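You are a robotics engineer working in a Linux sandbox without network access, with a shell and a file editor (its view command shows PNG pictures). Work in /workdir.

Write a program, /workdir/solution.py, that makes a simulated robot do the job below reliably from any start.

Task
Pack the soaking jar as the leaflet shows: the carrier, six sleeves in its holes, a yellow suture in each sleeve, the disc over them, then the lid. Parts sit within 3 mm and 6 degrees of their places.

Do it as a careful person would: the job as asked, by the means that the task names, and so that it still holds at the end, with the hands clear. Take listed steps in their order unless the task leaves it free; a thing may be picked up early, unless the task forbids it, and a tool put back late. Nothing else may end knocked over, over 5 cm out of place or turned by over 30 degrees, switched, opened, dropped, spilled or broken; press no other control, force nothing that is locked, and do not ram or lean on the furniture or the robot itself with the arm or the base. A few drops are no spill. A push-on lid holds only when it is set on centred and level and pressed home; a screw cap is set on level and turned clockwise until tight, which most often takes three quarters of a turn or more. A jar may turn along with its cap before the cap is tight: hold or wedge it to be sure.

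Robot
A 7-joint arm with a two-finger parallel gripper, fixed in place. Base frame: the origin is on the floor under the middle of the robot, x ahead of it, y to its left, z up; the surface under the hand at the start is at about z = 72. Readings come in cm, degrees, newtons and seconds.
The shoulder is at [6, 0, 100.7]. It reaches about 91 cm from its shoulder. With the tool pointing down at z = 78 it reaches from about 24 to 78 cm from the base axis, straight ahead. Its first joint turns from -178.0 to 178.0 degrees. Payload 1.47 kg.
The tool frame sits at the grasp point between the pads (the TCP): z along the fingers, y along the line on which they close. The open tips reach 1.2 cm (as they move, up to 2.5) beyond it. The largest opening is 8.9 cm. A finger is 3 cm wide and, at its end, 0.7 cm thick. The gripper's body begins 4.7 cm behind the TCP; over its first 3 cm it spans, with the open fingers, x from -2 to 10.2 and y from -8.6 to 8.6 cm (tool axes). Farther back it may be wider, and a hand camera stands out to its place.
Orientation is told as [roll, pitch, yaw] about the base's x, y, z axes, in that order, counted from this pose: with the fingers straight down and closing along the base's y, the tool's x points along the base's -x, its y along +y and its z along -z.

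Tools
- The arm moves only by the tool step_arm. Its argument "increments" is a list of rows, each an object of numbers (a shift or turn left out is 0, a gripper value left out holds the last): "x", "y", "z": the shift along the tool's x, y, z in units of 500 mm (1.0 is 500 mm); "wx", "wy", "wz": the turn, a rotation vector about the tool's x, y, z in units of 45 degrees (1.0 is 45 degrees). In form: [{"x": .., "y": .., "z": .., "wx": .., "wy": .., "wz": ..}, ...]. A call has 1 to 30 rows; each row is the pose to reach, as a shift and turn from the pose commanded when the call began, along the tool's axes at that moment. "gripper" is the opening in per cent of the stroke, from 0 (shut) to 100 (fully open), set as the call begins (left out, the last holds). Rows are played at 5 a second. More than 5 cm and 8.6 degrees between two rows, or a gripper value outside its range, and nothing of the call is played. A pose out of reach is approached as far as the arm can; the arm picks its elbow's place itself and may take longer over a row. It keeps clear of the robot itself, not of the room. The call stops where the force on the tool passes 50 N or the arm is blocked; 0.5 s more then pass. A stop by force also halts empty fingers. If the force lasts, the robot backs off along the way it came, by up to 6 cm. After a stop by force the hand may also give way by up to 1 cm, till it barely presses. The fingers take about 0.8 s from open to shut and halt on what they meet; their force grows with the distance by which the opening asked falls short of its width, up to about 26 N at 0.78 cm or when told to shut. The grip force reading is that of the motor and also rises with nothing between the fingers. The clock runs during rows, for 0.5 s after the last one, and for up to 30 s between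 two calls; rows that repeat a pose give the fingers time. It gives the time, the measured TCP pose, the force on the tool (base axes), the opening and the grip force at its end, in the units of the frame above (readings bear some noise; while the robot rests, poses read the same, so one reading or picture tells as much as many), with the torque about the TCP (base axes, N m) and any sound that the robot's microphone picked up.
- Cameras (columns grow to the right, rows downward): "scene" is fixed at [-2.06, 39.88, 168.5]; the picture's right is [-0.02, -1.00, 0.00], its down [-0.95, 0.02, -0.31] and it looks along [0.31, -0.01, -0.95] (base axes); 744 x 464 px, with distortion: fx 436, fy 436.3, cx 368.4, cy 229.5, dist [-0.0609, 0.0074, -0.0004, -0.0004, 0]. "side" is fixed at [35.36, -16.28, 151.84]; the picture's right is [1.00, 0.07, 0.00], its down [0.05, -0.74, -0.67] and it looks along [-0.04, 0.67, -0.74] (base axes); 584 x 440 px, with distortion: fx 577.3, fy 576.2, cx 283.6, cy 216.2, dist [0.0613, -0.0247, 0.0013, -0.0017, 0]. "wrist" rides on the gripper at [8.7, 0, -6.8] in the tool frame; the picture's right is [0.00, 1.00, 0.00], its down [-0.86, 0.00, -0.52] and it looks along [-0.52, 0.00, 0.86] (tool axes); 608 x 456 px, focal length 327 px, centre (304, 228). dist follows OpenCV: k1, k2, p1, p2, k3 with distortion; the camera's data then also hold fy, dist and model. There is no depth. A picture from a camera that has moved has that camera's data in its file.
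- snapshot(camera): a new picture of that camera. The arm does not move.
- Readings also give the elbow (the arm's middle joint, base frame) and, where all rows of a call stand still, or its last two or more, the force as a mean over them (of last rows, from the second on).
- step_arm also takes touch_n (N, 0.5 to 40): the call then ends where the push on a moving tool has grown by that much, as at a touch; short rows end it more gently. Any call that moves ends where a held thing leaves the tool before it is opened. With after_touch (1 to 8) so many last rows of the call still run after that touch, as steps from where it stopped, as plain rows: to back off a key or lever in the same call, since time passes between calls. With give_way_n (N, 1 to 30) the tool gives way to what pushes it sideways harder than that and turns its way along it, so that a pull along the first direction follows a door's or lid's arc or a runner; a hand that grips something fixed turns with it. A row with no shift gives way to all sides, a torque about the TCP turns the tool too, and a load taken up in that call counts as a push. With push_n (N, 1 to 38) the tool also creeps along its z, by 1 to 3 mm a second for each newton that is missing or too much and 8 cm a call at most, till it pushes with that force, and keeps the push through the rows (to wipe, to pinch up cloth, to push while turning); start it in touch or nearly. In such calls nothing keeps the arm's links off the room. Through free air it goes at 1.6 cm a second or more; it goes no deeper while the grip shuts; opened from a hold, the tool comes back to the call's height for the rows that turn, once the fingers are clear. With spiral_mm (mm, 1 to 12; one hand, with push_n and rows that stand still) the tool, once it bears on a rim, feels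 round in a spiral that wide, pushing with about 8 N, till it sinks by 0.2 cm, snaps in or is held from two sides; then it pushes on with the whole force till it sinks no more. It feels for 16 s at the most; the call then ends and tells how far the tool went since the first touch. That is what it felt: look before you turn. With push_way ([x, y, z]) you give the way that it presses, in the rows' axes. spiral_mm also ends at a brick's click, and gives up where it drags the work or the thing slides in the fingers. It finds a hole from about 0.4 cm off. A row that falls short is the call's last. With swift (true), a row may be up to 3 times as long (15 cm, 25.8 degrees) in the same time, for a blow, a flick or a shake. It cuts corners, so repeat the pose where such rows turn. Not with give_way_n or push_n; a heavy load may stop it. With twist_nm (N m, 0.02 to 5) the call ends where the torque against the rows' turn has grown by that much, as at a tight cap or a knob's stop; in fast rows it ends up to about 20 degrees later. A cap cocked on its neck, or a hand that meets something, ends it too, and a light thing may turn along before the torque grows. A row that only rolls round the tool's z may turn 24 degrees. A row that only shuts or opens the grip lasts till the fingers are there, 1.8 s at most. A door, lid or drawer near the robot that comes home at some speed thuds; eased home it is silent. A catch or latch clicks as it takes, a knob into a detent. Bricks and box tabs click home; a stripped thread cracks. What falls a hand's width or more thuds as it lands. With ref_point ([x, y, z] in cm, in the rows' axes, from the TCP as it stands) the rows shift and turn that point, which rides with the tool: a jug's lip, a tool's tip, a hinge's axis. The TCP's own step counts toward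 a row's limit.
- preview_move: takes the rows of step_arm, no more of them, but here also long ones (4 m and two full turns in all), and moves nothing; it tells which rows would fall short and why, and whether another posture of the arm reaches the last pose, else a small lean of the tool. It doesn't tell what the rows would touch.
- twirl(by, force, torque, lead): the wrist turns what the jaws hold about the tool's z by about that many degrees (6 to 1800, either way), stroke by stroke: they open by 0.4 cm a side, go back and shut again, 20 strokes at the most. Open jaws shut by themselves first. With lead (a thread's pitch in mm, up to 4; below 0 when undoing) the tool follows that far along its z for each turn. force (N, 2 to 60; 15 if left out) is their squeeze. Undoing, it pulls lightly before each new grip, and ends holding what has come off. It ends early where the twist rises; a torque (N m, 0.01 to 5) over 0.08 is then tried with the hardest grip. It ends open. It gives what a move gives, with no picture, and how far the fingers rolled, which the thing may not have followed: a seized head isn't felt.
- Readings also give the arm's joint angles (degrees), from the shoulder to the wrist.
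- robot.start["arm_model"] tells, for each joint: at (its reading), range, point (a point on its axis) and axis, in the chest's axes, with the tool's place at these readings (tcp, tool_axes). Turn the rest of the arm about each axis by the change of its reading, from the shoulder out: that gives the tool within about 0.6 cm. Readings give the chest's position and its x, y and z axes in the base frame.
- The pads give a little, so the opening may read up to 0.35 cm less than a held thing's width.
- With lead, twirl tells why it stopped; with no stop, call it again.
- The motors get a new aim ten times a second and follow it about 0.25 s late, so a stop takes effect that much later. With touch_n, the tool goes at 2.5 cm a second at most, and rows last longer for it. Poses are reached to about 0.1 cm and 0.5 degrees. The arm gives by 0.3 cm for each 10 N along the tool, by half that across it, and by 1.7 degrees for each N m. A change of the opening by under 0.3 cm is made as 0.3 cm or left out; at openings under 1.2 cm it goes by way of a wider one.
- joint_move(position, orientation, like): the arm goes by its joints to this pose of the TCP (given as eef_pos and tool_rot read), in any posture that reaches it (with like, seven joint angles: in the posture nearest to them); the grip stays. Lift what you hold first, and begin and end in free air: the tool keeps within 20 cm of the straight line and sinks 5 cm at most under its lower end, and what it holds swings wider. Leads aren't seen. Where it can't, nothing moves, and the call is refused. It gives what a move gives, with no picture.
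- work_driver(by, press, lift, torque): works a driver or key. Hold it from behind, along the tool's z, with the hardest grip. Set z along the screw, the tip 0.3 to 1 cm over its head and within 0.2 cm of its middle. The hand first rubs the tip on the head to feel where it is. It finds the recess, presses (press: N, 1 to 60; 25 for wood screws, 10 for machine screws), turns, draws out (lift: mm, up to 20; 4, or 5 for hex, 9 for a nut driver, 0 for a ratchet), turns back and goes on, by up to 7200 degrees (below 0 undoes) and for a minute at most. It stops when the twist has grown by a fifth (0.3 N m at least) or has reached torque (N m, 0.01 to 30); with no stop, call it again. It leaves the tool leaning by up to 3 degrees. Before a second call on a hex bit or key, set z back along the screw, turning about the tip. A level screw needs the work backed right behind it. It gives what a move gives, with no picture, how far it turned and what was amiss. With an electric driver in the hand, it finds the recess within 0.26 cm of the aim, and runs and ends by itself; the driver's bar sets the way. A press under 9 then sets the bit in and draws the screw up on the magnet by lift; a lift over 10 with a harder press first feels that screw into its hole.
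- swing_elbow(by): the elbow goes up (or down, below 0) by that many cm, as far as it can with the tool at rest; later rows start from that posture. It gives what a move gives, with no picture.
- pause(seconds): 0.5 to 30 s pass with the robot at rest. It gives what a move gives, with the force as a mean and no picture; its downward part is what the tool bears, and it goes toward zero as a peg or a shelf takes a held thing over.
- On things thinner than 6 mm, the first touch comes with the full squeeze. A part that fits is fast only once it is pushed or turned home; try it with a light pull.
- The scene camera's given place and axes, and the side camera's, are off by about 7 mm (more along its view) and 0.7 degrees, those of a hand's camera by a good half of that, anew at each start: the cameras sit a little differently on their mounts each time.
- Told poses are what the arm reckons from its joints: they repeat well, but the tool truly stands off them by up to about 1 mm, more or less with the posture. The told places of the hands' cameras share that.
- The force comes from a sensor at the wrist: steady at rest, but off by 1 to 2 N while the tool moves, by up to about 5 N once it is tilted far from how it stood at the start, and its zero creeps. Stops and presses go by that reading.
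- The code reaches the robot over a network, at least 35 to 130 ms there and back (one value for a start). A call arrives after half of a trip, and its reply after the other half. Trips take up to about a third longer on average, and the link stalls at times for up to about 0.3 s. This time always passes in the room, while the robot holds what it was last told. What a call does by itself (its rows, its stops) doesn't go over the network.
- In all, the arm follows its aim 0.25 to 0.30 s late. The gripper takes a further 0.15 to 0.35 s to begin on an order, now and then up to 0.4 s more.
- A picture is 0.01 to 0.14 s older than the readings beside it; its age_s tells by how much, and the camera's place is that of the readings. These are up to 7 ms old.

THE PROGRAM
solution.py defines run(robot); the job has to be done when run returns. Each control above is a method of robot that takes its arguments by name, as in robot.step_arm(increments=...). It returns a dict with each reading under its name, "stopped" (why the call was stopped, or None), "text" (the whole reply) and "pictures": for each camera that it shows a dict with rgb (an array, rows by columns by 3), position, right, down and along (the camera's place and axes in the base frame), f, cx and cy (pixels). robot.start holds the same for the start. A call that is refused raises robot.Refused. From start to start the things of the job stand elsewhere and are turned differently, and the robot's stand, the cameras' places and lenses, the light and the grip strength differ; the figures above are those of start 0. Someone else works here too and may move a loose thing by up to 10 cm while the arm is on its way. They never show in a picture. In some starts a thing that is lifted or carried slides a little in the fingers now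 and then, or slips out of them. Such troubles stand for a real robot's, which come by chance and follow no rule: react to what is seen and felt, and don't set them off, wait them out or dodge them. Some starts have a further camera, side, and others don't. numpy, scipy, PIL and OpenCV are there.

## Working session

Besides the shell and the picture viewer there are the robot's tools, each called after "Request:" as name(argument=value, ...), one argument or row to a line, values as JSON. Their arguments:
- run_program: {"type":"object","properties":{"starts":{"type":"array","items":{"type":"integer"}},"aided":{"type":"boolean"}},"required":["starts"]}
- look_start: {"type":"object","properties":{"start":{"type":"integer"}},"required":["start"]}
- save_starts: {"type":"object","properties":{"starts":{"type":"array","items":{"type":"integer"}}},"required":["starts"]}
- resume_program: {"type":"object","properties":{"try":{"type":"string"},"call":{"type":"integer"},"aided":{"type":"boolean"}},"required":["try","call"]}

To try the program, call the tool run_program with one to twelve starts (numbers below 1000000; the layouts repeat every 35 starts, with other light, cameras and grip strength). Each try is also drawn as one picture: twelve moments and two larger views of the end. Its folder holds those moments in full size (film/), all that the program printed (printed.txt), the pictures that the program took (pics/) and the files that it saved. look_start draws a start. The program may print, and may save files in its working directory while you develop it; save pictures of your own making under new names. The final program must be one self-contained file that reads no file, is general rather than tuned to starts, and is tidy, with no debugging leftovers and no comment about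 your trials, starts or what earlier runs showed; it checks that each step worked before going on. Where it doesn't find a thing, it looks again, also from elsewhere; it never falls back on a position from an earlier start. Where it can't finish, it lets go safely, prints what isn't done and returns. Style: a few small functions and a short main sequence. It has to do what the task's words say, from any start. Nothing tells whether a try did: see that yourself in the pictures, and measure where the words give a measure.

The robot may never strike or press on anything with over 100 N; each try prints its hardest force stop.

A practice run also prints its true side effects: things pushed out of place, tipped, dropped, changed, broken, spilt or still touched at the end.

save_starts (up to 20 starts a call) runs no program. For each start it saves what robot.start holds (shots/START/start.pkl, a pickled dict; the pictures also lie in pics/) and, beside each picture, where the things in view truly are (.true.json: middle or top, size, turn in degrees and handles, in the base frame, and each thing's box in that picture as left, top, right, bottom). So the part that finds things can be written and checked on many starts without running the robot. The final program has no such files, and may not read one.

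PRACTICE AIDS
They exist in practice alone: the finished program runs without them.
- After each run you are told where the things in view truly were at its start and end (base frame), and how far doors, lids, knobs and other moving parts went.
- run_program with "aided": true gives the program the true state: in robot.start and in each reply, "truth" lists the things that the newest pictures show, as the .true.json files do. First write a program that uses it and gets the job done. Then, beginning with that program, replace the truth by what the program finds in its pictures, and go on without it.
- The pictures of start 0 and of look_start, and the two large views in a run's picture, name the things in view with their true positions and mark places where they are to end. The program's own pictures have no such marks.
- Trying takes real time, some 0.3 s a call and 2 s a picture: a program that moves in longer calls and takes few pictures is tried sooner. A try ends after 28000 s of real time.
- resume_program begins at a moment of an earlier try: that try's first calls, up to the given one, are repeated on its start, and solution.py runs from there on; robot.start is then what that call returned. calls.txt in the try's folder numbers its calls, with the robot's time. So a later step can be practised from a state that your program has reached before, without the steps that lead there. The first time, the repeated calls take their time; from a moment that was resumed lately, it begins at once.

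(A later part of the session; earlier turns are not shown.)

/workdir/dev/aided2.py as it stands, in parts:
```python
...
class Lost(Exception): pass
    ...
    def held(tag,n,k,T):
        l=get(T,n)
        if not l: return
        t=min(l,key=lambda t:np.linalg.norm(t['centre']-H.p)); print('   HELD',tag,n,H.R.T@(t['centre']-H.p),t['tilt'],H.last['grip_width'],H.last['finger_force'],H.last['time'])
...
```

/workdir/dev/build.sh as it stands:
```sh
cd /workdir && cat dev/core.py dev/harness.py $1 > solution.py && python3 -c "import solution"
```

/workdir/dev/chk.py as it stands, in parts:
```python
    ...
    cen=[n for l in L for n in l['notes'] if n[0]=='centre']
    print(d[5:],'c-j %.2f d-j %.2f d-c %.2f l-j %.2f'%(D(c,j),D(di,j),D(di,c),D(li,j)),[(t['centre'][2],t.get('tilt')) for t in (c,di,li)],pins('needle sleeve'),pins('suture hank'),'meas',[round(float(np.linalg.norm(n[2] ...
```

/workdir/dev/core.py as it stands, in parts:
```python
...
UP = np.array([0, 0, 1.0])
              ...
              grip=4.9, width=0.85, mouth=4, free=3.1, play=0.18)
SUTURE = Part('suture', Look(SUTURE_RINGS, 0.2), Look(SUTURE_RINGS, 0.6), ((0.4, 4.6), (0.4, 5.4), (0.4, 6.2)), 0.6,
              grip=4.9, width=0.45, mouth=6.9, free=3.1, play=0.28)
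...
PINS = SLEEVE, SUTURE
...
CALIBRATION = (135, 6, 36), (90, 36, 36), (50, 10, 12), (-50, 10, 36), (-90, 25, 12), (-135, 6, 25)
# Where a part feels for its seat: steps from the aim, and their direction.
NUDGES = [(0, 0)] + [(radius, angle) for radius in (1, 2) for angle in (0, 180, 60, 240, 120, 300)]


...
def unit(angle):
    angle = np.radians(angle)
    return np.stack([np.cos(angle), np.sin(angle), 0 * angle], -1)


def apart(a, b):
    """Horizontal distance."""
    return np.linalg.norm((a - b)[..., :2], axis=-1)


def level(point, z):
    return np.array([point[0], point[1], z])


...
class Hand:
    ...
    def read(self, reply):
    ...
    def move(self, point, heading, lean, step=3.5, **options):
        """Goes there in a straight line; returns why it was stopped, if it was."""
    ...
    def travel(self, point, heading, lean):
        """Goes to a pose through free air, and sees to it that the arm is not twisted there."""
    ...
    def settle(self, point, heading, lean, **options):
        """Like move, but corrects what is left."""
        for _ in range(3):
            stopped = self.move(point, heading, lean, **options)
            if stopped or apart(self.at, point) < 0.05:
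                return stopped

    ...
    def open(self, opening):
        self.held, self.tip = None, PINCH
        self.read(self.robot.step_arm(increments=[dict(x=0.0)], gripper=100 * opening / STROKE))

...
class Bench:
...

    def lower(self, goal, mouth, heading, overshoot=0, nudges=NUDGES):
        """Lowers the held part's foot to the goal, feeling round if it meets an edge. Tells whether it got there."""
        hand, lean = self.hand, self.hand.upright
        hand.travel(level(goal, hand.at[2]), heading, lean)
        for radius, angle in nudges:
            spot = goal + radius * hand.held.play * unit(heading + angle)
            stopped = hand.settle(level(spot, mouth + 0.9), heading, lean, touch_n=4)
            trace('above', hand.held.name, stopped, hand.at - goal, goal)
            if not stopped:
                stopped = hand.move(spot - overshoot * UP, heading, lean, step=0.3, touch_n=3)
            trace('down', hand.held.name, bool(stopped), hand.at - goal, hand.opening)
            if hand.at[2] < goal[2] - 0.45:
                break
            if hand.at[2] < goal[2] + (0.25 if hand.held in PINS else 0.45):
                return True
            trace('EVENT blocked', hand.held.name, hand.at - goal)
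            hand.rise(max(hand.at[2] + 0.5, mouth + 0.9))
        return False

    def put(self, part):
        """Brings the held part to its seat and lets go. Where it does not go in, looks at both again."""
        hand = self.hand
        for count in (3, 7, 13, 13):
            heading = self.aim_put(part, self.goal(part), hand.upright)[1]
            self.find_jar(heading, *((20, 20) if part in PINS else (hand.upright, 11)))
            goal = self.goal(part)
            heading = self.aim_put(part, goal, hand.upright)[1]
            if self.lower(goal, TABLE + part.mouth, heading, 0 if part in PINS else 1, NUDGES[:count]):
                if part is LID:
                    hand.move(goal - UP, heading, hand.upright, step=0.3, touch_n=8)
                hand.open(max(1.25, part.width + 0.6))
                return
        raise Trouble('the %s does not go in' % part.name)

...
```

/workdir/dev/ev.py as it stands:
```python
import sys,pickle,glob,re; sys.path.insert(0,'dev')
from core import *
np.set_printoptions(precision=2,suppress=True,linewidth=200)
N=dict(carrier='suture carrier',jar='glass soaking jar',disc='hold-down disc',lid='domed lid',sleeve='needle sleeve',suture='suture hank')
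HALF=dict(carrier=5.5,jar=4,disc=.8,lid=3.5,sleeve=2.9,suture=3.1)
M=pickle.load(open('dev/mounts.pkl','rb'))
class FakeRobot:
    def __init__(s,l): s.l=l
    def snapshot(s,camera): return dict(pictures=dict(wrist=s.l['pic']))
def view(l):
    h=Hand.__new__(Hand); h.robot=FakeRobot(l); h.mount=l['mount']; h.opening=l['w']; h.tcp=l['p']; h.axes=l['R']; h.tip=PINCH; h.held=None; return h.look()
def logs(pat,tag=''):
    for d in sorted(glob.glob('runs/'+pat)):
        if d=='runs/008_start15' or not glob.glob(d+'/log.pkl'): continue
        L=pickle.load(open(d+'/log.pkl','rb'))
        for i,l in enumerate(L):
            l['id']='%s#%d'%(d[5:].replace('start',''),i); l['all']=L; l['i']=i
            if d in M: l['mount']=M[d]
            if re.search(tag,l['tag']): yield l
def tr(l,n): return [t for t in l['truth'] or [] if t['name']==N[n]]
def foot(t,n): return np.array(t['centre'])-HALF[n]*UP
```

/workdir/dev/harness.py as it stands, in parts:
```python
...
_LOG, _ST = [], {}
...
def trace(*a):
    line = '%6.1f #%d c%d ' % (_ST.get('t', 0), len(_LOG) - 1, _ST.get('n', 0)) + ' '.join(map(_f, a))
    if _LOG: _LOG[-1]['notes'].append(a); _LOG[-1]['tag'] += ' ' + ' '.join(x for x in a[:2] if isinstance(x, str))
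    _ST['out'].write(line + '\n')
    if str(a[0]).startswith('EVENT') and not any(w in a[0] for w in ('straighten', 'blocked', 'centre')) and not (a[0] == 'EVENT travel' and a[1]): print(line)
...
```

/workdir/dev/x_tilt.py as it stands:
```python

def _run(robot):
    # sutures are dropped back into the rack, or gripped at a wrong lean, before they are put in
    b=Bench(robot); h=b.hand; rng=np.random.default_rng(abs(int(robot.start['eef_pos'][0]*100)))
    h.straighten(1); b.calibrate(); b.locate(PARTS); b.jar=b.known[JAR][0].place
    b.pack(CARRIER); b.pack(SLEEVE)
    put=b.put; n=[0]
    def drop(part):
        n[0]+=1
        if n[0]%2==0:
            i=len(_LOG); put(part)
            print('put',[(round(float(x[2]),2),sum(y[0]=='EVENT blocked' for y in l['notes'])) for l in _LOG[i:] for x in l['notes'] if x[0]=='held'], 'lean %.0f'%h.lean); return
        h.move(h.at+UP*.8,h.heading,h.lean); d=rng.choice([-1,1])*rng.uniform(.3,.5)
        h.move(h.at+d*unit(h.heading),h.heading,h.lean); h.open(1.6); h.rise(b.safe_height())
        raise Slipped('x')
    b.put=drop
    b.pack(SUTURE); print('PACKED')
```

```bash
cd /workdir; grep -n "held\|down\|jar \|take\|gripped\|plan" runs/032_start28/out.txt | tail -n 52 | cut -c1-130 | cut -d' ' -f2-; cat > dev/t40.py <<'E'
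exec(open('dev/ev.py').read())
L=list(logs('032_start28'))[-6:]; ims=[]
for l in L:
    at=l['p']+l['R']@l['tip']; print(l['id'],l['tag'][:30],'at',at,'h %.0f lean %.0f'%(l['h'],l['t']),[(t['centre'],t['tilt']) for t in tr(l,'suture') if apart(np.array(t['centre']),at)<8 and (t['centre'][2]>80 or t['centre'][2]<76)],l['mount'])
    im=l['pic']['rgb'][100:340,200:400]; ims.append(cv2.resize(im,None,fx=2,fy=2,interpolation=cv2.INTER_CUBIC))
cv2.imwrite('dev/m.png',np.vstack([np.hstack(ims[:3]),np.hstack(ims[3:])])[...,::-1])
E
python3 dev/t40.py
```

```text
627.4 #56 c321 take suture <0.74 [48.25 20.97 72.6 ] -0.4> [0.09 0.53 0.  ]
627.4 #56 c321 plan [  0.44 106.4   21.  ]
639.5 #56 c328 gripped suture 0.44
647.5 #57 c334 jar <0.97 [48.31 48.19 72.6 ] 54.9> [0.03 0.02 0.  ] [0.97 0.76 0.15 0.84 0.71]
647.5 #57 c334 plan [  0.44 106.4   21.  ]
651.9 #58 c336 take suture <0.67 [48.09 21.53 72.6 ] -0.1> [-0.16  0.56  0.  ]
651.9 #58 c336 plan [  0.44 107.1   21.  ]
661.4 #58 c341 gripped suture 0.44
669.2 #59 c344 held suture 0 0.44
669.2 #59 c344 jar <0.98 [48.28 48.17 72.6 ] 54.4> [-0.03 -0.02  0.  ] [0.98 0.73 0.18 0.86 0.55]
678.5 #59 c347 down suture True [-0.04  0.05  0.87] 0.44
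682.7 #59 c350 down suture True [ 0.24 -0.17  3.83] 0.44
689.0 #59 c353 down suture True [-0.18  0.21  0.89] 0.44
693.6 #60 c357 held suture 0 0.44
693.6 #60 c357 jar <0.99 [48.29 48.16 72.6 ] 55.2> [ 0.01 -0.01  0.  ] [0.99 0.71 0.17 0.92 0.63]
703.0 #60 c360 down suture True [0.03 0.09 0.88] 0.44
710.5 #60 c364 down suture True [ 0.21 -0.12  0.87] 0.44
719.4 #60 c369 down suture True [-0.23  0.26  0.84] 0.44
728.2 #60 c374 down suture True [0.22 0.01 0.87] 0.44
734.5 #60 c377 down suture True [-0.32 -0.01  0.85] 0.44
740.8 #60 c380 down suture True [0.15 0.29 0.85] 0.44
749.6 #60 c385 down suture True [-0.08 -0.21  0.86] 0.44
754.3 #61 c389 held suture 0 0.44
754.3 #61 c389 jar <0.99 [48.46 47.89 72.6 ] 56.7> [ 0.17 -0.26  0.  ] [0.99 0.69 0.2  0.71 0.43]
763.6 #61 c392 down suture True [-0.01  0.07  0.84] 0.44
769.8 #61 c395 down suture True [ 0.17 -0.2   0.89] 0.44
776.1 #61 c398 down suture True [-0.14  0.24  0.84] 0.44
784.9 #61 c403 down suture True [0.26 0.08 0.84] 0.44
791.1 #61 c406 down suture True [-0.28 -0.05  0.84] 0.44
797.4 #61 c409 down suture True [0.1  0.33 0.83] 0.44
803.8 #61 c412 down suture True [-0.09 -0.26  0.82] 0.44
810.9 #61 c416 down suture True [ 0.26 -0.38  1.33] 0.44
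818.9 #61 c420 down suture True [-0.33  0.4   0.77] 0.44
827.8 #61 c425 down suture True [0.6  0.13 0.79] 0.44
835.5 #61 c429 down suture True [-0.52 -0.08  0.77] 0.44
842.0 #61 c432 down suture True [0.17 0.54 0.79] 0.44
848.5 #61 c435 down suture True [-0.21 -0.57  0.77] 0.44
853.2 #62 c439 held suture 0 0.44
853.2 #62 c439 jar <0.98 [48.65 47.67 72.6 ] 57.8> [ 0.19 -0.22  0.  ] [0.98 0.68 0.21 0.73 0.44]
862.6 #62 c442 down suture True [-0.03 -0.03  0.76] 0.44
870.2 #62 c446 down suture True [ 0.17 -0.15  0.92] 0.44
876.6 #62 c449 down suture True [-0.23  0.15  0.74] 0.44
884.2 #62 c453 down suture True [0.27 0.01 0.75] 0.44
893.1 #62 c458 down suture True [-0.38 -0.03  0.73] 0.44
901.8 #62 c463 down suture True [0.09 0.27 0.72] 0.44
910.7 #62 c468 down suture True [-0.09 -0.28  0.71] 0.44
918.1 #62 c472 down suture True [ 0.38 -0.29  1.  ] 0.44
924.8 #62 c475 down suture True [-0.37  0.38  0.66] 0.44
931.6 #62 c478 down suture True [0.51 0.14 0.64] 0.44
938.4 #62 c481 down suture True [-0.54 -0.12  0.65] 0.44
947.8 #62 c486 down suture True [0.14 0.54 0.65] 0.44
955.9 #62 c490 down suture True [-0.1  -0.45  0.65] 0.44
032_28#57  jar done suture plan at [49.96 42.42 84.8 ] h 106 lean 20 [] [-0.42  0.21  0.07 -0.01 -0.07  0.22]
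032_28#58  take suture plan at suture gr at [49.88 15.16 84.72] h 106 lean 20 [([48.1, 21.4, 75.7], 4)] [-0.42  0.21  0.07 -0.01 -0.07  0.22]
032_28#59  held suture shift suture jar  at [43.58 52.23 84.65] h -41 lean 20 [([43.4, 52.4, 87.8], 5)] [-0.42  0.21  0.07 -0.01 -0.07  0.22]
032_28#60  held suture shift suture jar  at [44.18 52.78 84.74] h -49 lean 20 [([44.0, 52.9, 87.9], 5)] [-0.42  0.21  0.07 -0.01 -0.07  0.22]
032_28#61  held suture shift suture jar  at [44.14 52.77 84.8 ] h -48 lean 20 [([43.9, 52.9, 87.9], 6)] [-0.42  0.21  0.07 -0.01 -0.07  0.22]
032_28#62  held suture shift suture jar  at [44.51 52.54 84.84] h -49 lean 20 [([44.2, 52.9, 88.1], 11)] [-0.42  0.21  0.07 -0.01 -0.07  0.22]
```

View /workdir/dev/m.png

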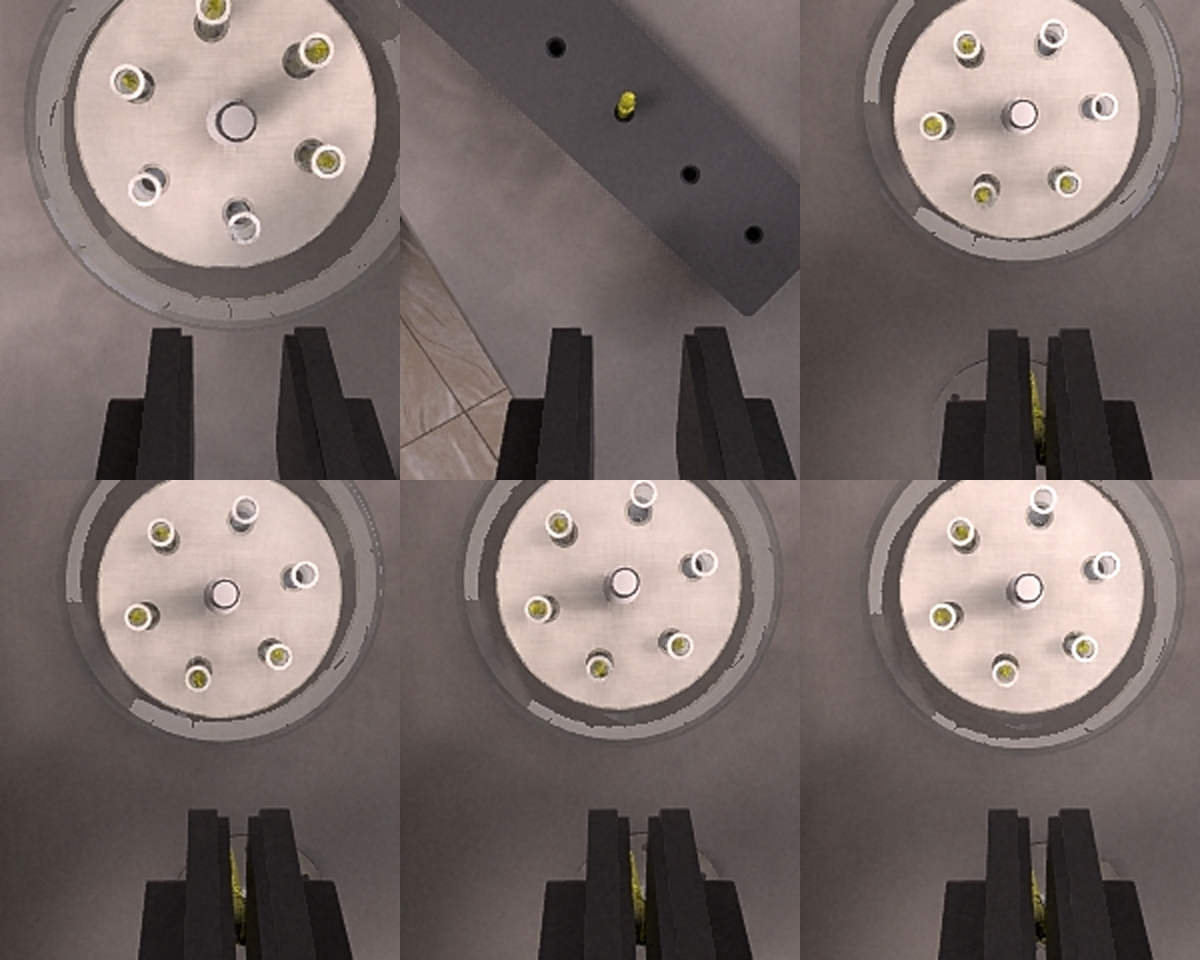

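```bash
cd /workdir; python3 - <<'E'
s=open('dev/core.py').read()
def rep(a,b):
    global s
    assert s.count(a)==1,a
    s=s.replace(a,b)
rep('''# Where a part feels for its seat: steps from the aim, and their direction.
NUDGES = [(0, 0)] + [(radius, angle) for radius in (1, 2) for angle in (0, 180, 60, 240, 120, 300)]
''','''# Where a part feels for its seat: steps from the aim and their direction, first along the pads, where it can slide.
NUDGES = [(0, 0), *product((1, 2), (0, 180)), *product((1, 2), (60, 240, 120, 300))]
''')
rep("""    def lower(self, goal, mouth, heading, overshoot=0, nudges=NUDGES):""","""    def lower(self, goal, mouth, heading, nudges=NUDGES):""")
rep("""        hand, lean = self.hand, self.hand.upright
        hand.travel(level(goal, hand.at[2]), heading, lean)
""","""        hand, lean, pin = self.hand, self.hand.upright, self.hand.held in PINS
        hand.travel(level(goal, hand.at[2]), heading, lean)
""")
rep("""                stopped = hand.move(spot - overshoot * UP, heading, lean, step=0.3, touch_n=3)
""","""                hand.move((spot + goal) / 2 if pin else spot - UP, heading, lean, step=0.3, touch_n=3)
""")
rep("trace('down', hand.held.name, bool(stopped), hand.at - goal, hand.opening)","trace('down', hand.held.name, radius, angle, hand.at - goal, hand.opening)")
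rep("""            stopped = hand.settle(level(spot, mouth + 0.9), heading, lean, touch_n=4)
            trace('above', hand.held.name, stopped, hand.at - goal, goal)
            if not stopped:
""","""            if not hand.settle(level(spot, mouth + 0.9), heading, lean, touch_n=4):
""")
rep("(0.25 if hand.held in PINS else 0.45)","(0.25 if pin else 0.45)")
rep("for count in (3, 7, 13, 13):","for count in (5, 5, 13, 13):")
rep("heading, 0 if part in PINS else 1, NUDGES[:count])","heading, NUDGES[:count])")
open('dev/core.py','w').write(s)
s=open('dev/x_tilt.py').read()
s=s.replace("h.move(h.at+UP*.8,h.heading,h.lean); d=rng.choice([-1,1])*rng.uniform(.3,.5)","h.move(h.at+UP*.5,h.heading,h.lean); d=rng.choice([-1,1,-1])*rng.uniform(.2,.3)")
s=s.replace("h.move(h.at+d*unit(h.heading),h.heading,h.lean); h.open(1.6)","h.move(h.at+d*.3*unit(h.heading),h.heading,h.lean+d*22); h.open(1.6)")
s=s.replace("print('put',","print('put',[t['tilt'] for t in _LOG[i]['truth'] if t['name']=='suture hank' and t['centre'][2]>80],")
open('dev/x_tilt.py','w').write(s)
E
sh dev/build.sh dev/x_tilt.py; sed -n '/def lower/,/def landed/p' dev/core.py
```

```text
    def lower(self, goal, mouth, heading, nudges=NUDGES):
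        """Lowers the held part's foot to the goal, feeling round if it meets an edge. Tells whether it got there."""
        hand, lean, pin = self.hand, self.hand.upright, self.hand.held in PINS
        hand.travel(level(goal, hand.at[2]), heading, lean)
        for radius, angle in nudges:
            spot = goal + radius * hand.held.play * unit(heading + angle)
            if not hand.settle(level(spot, mouth + 0.9), heading, lean, touch_n=4):
                hand.move((spot + goal) / 2 if pin else spot - UP, heading, lean, step=0.3, touch_n=3)
            trace('down', hand.held.name, radius, angle, hand.at - goal, hand.opening)
            if hand.at[2] < goal[2] - 0.45:
                break
            if hand.at[2] < goal[2] + (0.25 if pin else 0.45):
                return True
            trace('EVENT blocked', hand.held.name, hand.at - goal)
            hand.rise(max(hand.at[2] + 0.5, mouth + 0.9))
        return False

    def put(self, part):
        """Brings the held part to its seat and lets go. Where it does not go in, looks at both again."""
        hand = self.hand
        for count in (5, 5, 13, 13):
            heading = self.aim_put(part, self.goal(part), hand.upright)[1]
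            self.find_jar(heading, *((20, 20) if part in PINS else (hand.upright, 11)))
            goal = self.goal(part)
            heading = self.aim_put(part, goal, hand.upright)[1]
            if self.lower(goal, TABLE + part.mouth, heading, NUDGES[:count]):
                if part is LID:
                    hand.move(goal - UP, heading, hand.upright, step=0.3, touch_n=8)
                hand.open(max(1.25, part.width + 0.6))
                return
        raise Trouble('the %s does not go in' % part.name)

    # ------------------------------------------------------------ after a slip

    def landed(self, part):
```

Request:
run_program(
  starts=[28,23],
  aided=true,
)

```text
start 28: the program ran to its end; ended at 779 s after 381 calls; force stops 0; side effects: none; picture: runs/033_start28/film.png
truly, at the start (base frame, cm): suture carrier middle [32.0, 36.1, 77.5], turned -66.0 degrees; needle sleeve middle [11.7, 54.5, 75.5], turned -49.0 degrees; needle sleeve middle [13.6, 52.3, 75.5], turned -49.0 degrees; needle sleeve middle [15.6, 50.0, 75.5], turned -49.0 degrees; needle sleeve middle [17.6, 47.8, 75.5], turned -49.0 degrees; needle sleeve middle [19.6, 45.5, 75.5], turned -49.0 degrees; needle sleeve middle [21.6, 43.3, 75.5], turned -49.0 degrees; suture hank middle [40.2, 24.4, 75.7], turned -27.0 degrees; suture hank middle [42.9, 23.0, 75.7], turned -27.0 degrees; suture hank middle [45.6, 21.7, 75.7], turned -27.0 degrees; suture hank middle [48.3, 20.3, 75.7], turned -27.0 degrees; suture hank middle [51.0, 19.0, 75.7], turned -27.0 degrees; suture hank middle [53.6, 17.6, 75.7], turned -27.0 degrees; hold-down disc middle [37.4, 58.2, 72.8], turned 163.0 degrees; glass soaking jar middle [48.5, 48.0, 76.0], turned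 172.0 degrees; domed lid middle [61.5, 31.2, 75.5], turned -155.0 degrees
truly, at the end (base frame, cm): suture carrier middle [48.4, 48.1, 78.1], turned 173.0 degrees; needle sleeve middle [49.5, 45.4, 76.0], turned 138.0 degrees; needle sleeve middle [51.2, 47.7, 76.0], turned -91.0 degrees; needle sleeve middle [46.6, 45.7, 76.0], turned 106.0 degrees; needle sleeve middle [47.2, 50.7, 76.0], turned 16.0 degrees; needle sleeve middle [50.1, 50.4, 76.0], turned -28.0 degrees; needle sleeve middle [45.5, 48.4, 76.0], turned -29.0 degrees; suture hank middle [46.7, 45.7, 76.4], turned 62.0 degrees; suture hank middle [49.6, 45.4, 76.4], turned 141.0 degrees; suture hank middle [45.5, 48.4, 76.5], turned -165.0 degrees; suture hank middle [47.2, 50.7, 76.5], turned 106.0 degrees; suture hank middle [50.1, 50.4, 76.4], turned 107.0 degrees; suture hank middle [51.3, 47.8, 76.5], turned -100.0 degrees; hold-down disc middle [37.4, 58.2, 72.8], turned 163.0 degrees; glass soaking jar middle [48.5, 48.0, 76.0], turned 172.0 degrees; domed lid middle [61.5, 31.2, 75.5], turned -155.0 degrees
The x slipped out of the fingers.
put [2] [(0.0, 0)] lean 21
The x slipped out of the fingers.
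put [0] [(0.26, 0)] lean 19
The x slipped out of the fingers.
put [3] [(0.0, 1)] lean 21
The x slipped out of the fingers.
put [5] [(0.0, 0)] lean 21
 618.4 #55 c308 EVENT not there suture <0.10 [69.06 10.27 72.6 ] -0.1>
 622.9 #56 c310 EVENT not there suture <0.20 [69.35 10.24 72.6 ] -0.9>
 628.8 #57 c312 EVENT not there suture <0.44 [39.58 24.94 72.6 ] -0.7>
The x slipped out of the fingers.
put [1] [(0.0, 0)] lean 21
The x slipped out of the fingers.
put [5] [(0.0, 0)] lean 15
PACKED
real 782 s, 68 pictures

start 23: the program ran to its end; ended at 713 s after 361 calls; force stops 0; side effects: none; picture: runs/033_start23/film.png
truly, at the start (base frame, cm): suture carrier middle [30.7, 45.5, 77.5], turned -44.0 degrees; needle sleeve middle [8.8, 61.0, 75.5], turned -46.0 degrees; needle sleeve middle [10.9, 58.8, 75.5], turned -46.0 degrees; needle sleeve middle [13.0, 56.7, 75.5], turned -46.0 degrees; needle sleeve middle [15.1, 54.5, 75.5], turned -46.0 degrees; needle sleeve middle [17.1, 52.3, 75.5], turned -46.0 degrees; needle sleeve middle [19.2, 50.2, 75.5], turned -46.0 degrees; suture hank middle [40.4, 33.9, 75.7], turned -52.0 degrees; suture hank middle [42.3, 31.6, 75.7], turned -52.0 degrees; suture hank middle [44.1, 29.2, 75.7], turned -52.0 degrees; suture hank middle [46.0, 26.8, 75.7], turned -52.0 degrees; suture hank middle [47.8, 24.5, 75.7], turned -52.0 degrees; suture hank middle [49.7, 22.1, 75.7], turned -52.0 degrees; hold-down disc middle [20.1, 74.2, 72.8], turned 79.0 degrees; glass soaking jar middle [27.4, 63.0, 76.0], turned 128.0 degrees; domed lid middle [49.9, 48.8, 75.5], turned 137.0 degrees
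truly, at the end (base frame, cm): suture carrier middle [27.5, 63.0, 78.1], turned -95.0 degrees; needle sleeve middle [25.2, 64.6, 76.0], turned -21.0 degrees; needle sleeve middle [30.2, 64.2, 76.0], turned -73.0 degrees; needle sleeve middle [27.8, 65.9, 76.0], turned 21.0 degrees; needle sleeve middle [29.9, 61.3, 76.0], turned -163.0 degrees; needle sleeve middle [24.9, 61.7, 76.0], turned 17.0 degrees; needle sleeve middle [27.3, 60.1, 76.0], turned -73.0 degrees; suture hank middle [25.2, 64.6, 76.4], turned -27.0 degrees; suture hank middle [24.9, 61.8, 76.5], turned 11.0 degrees; suture hank middle [27.2, 60.1, 76.5], turned -64.0 degrees; suture hank middle [27.8, 65.9, 76.4], turned -85.0 degrees; suture hank middle [29.9, 61.3, 76.4], turned 165.0 degrees; suture hank middle [30.2, 64.2, 76.4], turned 18.0 degrees; hold-down disc middle [20.1, 74.2, 72.8], turned 79.0 degrees; glass soaking jar middle [27.4, 63.0, 76.0], turned 128.0 degrees; domed lid middle [49.9, 48.8, 75.5], turned 137.0 degrees
The x slipped out of the fingers.
put [2] [(0.05, 0)] lean 21
The x slipped out of the fingers.
put [3] [(0.0, 0)] lean 22
The x slipped out of the fingers.
put [1] [(0.0, 0)] lean 21
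The x slipped out of the fingers.
 566.5 #53 c285 EVENT slid suture [0.53 0.   0.  ]
put [4] [(0.53, 0)] lean 16
The x slipped out of the fingers.
 614.1 #57 c310 EVENT not there suture <0.60 [43.9 28.8 72.6] -0.6>
put [2] [(-0.04, 0)] lean 18
The x slipped out of the fingers.
put [27] [(0.0, 0)] lean 42
PACKED
real 728 s, 66 pictures
```

```bash
cd /workdir; sed -i 's/Look(SUTURE_RINGS, 0.2), Look(SUTURE_RINGS, 0.6)/Look(SUTURE_RINGS, 0.2), Look(SUTURE_RINGS, 0.4)/' dev/core.py; grep -n "^SUTURE =" dev/core.py; sed -i 's/np.linalg.norm(n\[2\]\[:2\])/np.linalg.norm(n[2][:2])/' dev/chk.py; sh dev/build.sh
```

```text
59:SUTURE = Part('suture', Look(SUTURE_RINGS, 0.2), Look(SUTURE_RINGS, 0.4), ((0.4, 4.6), (0.4, 5.4), (0.4, 6.2)), 0.6,
```

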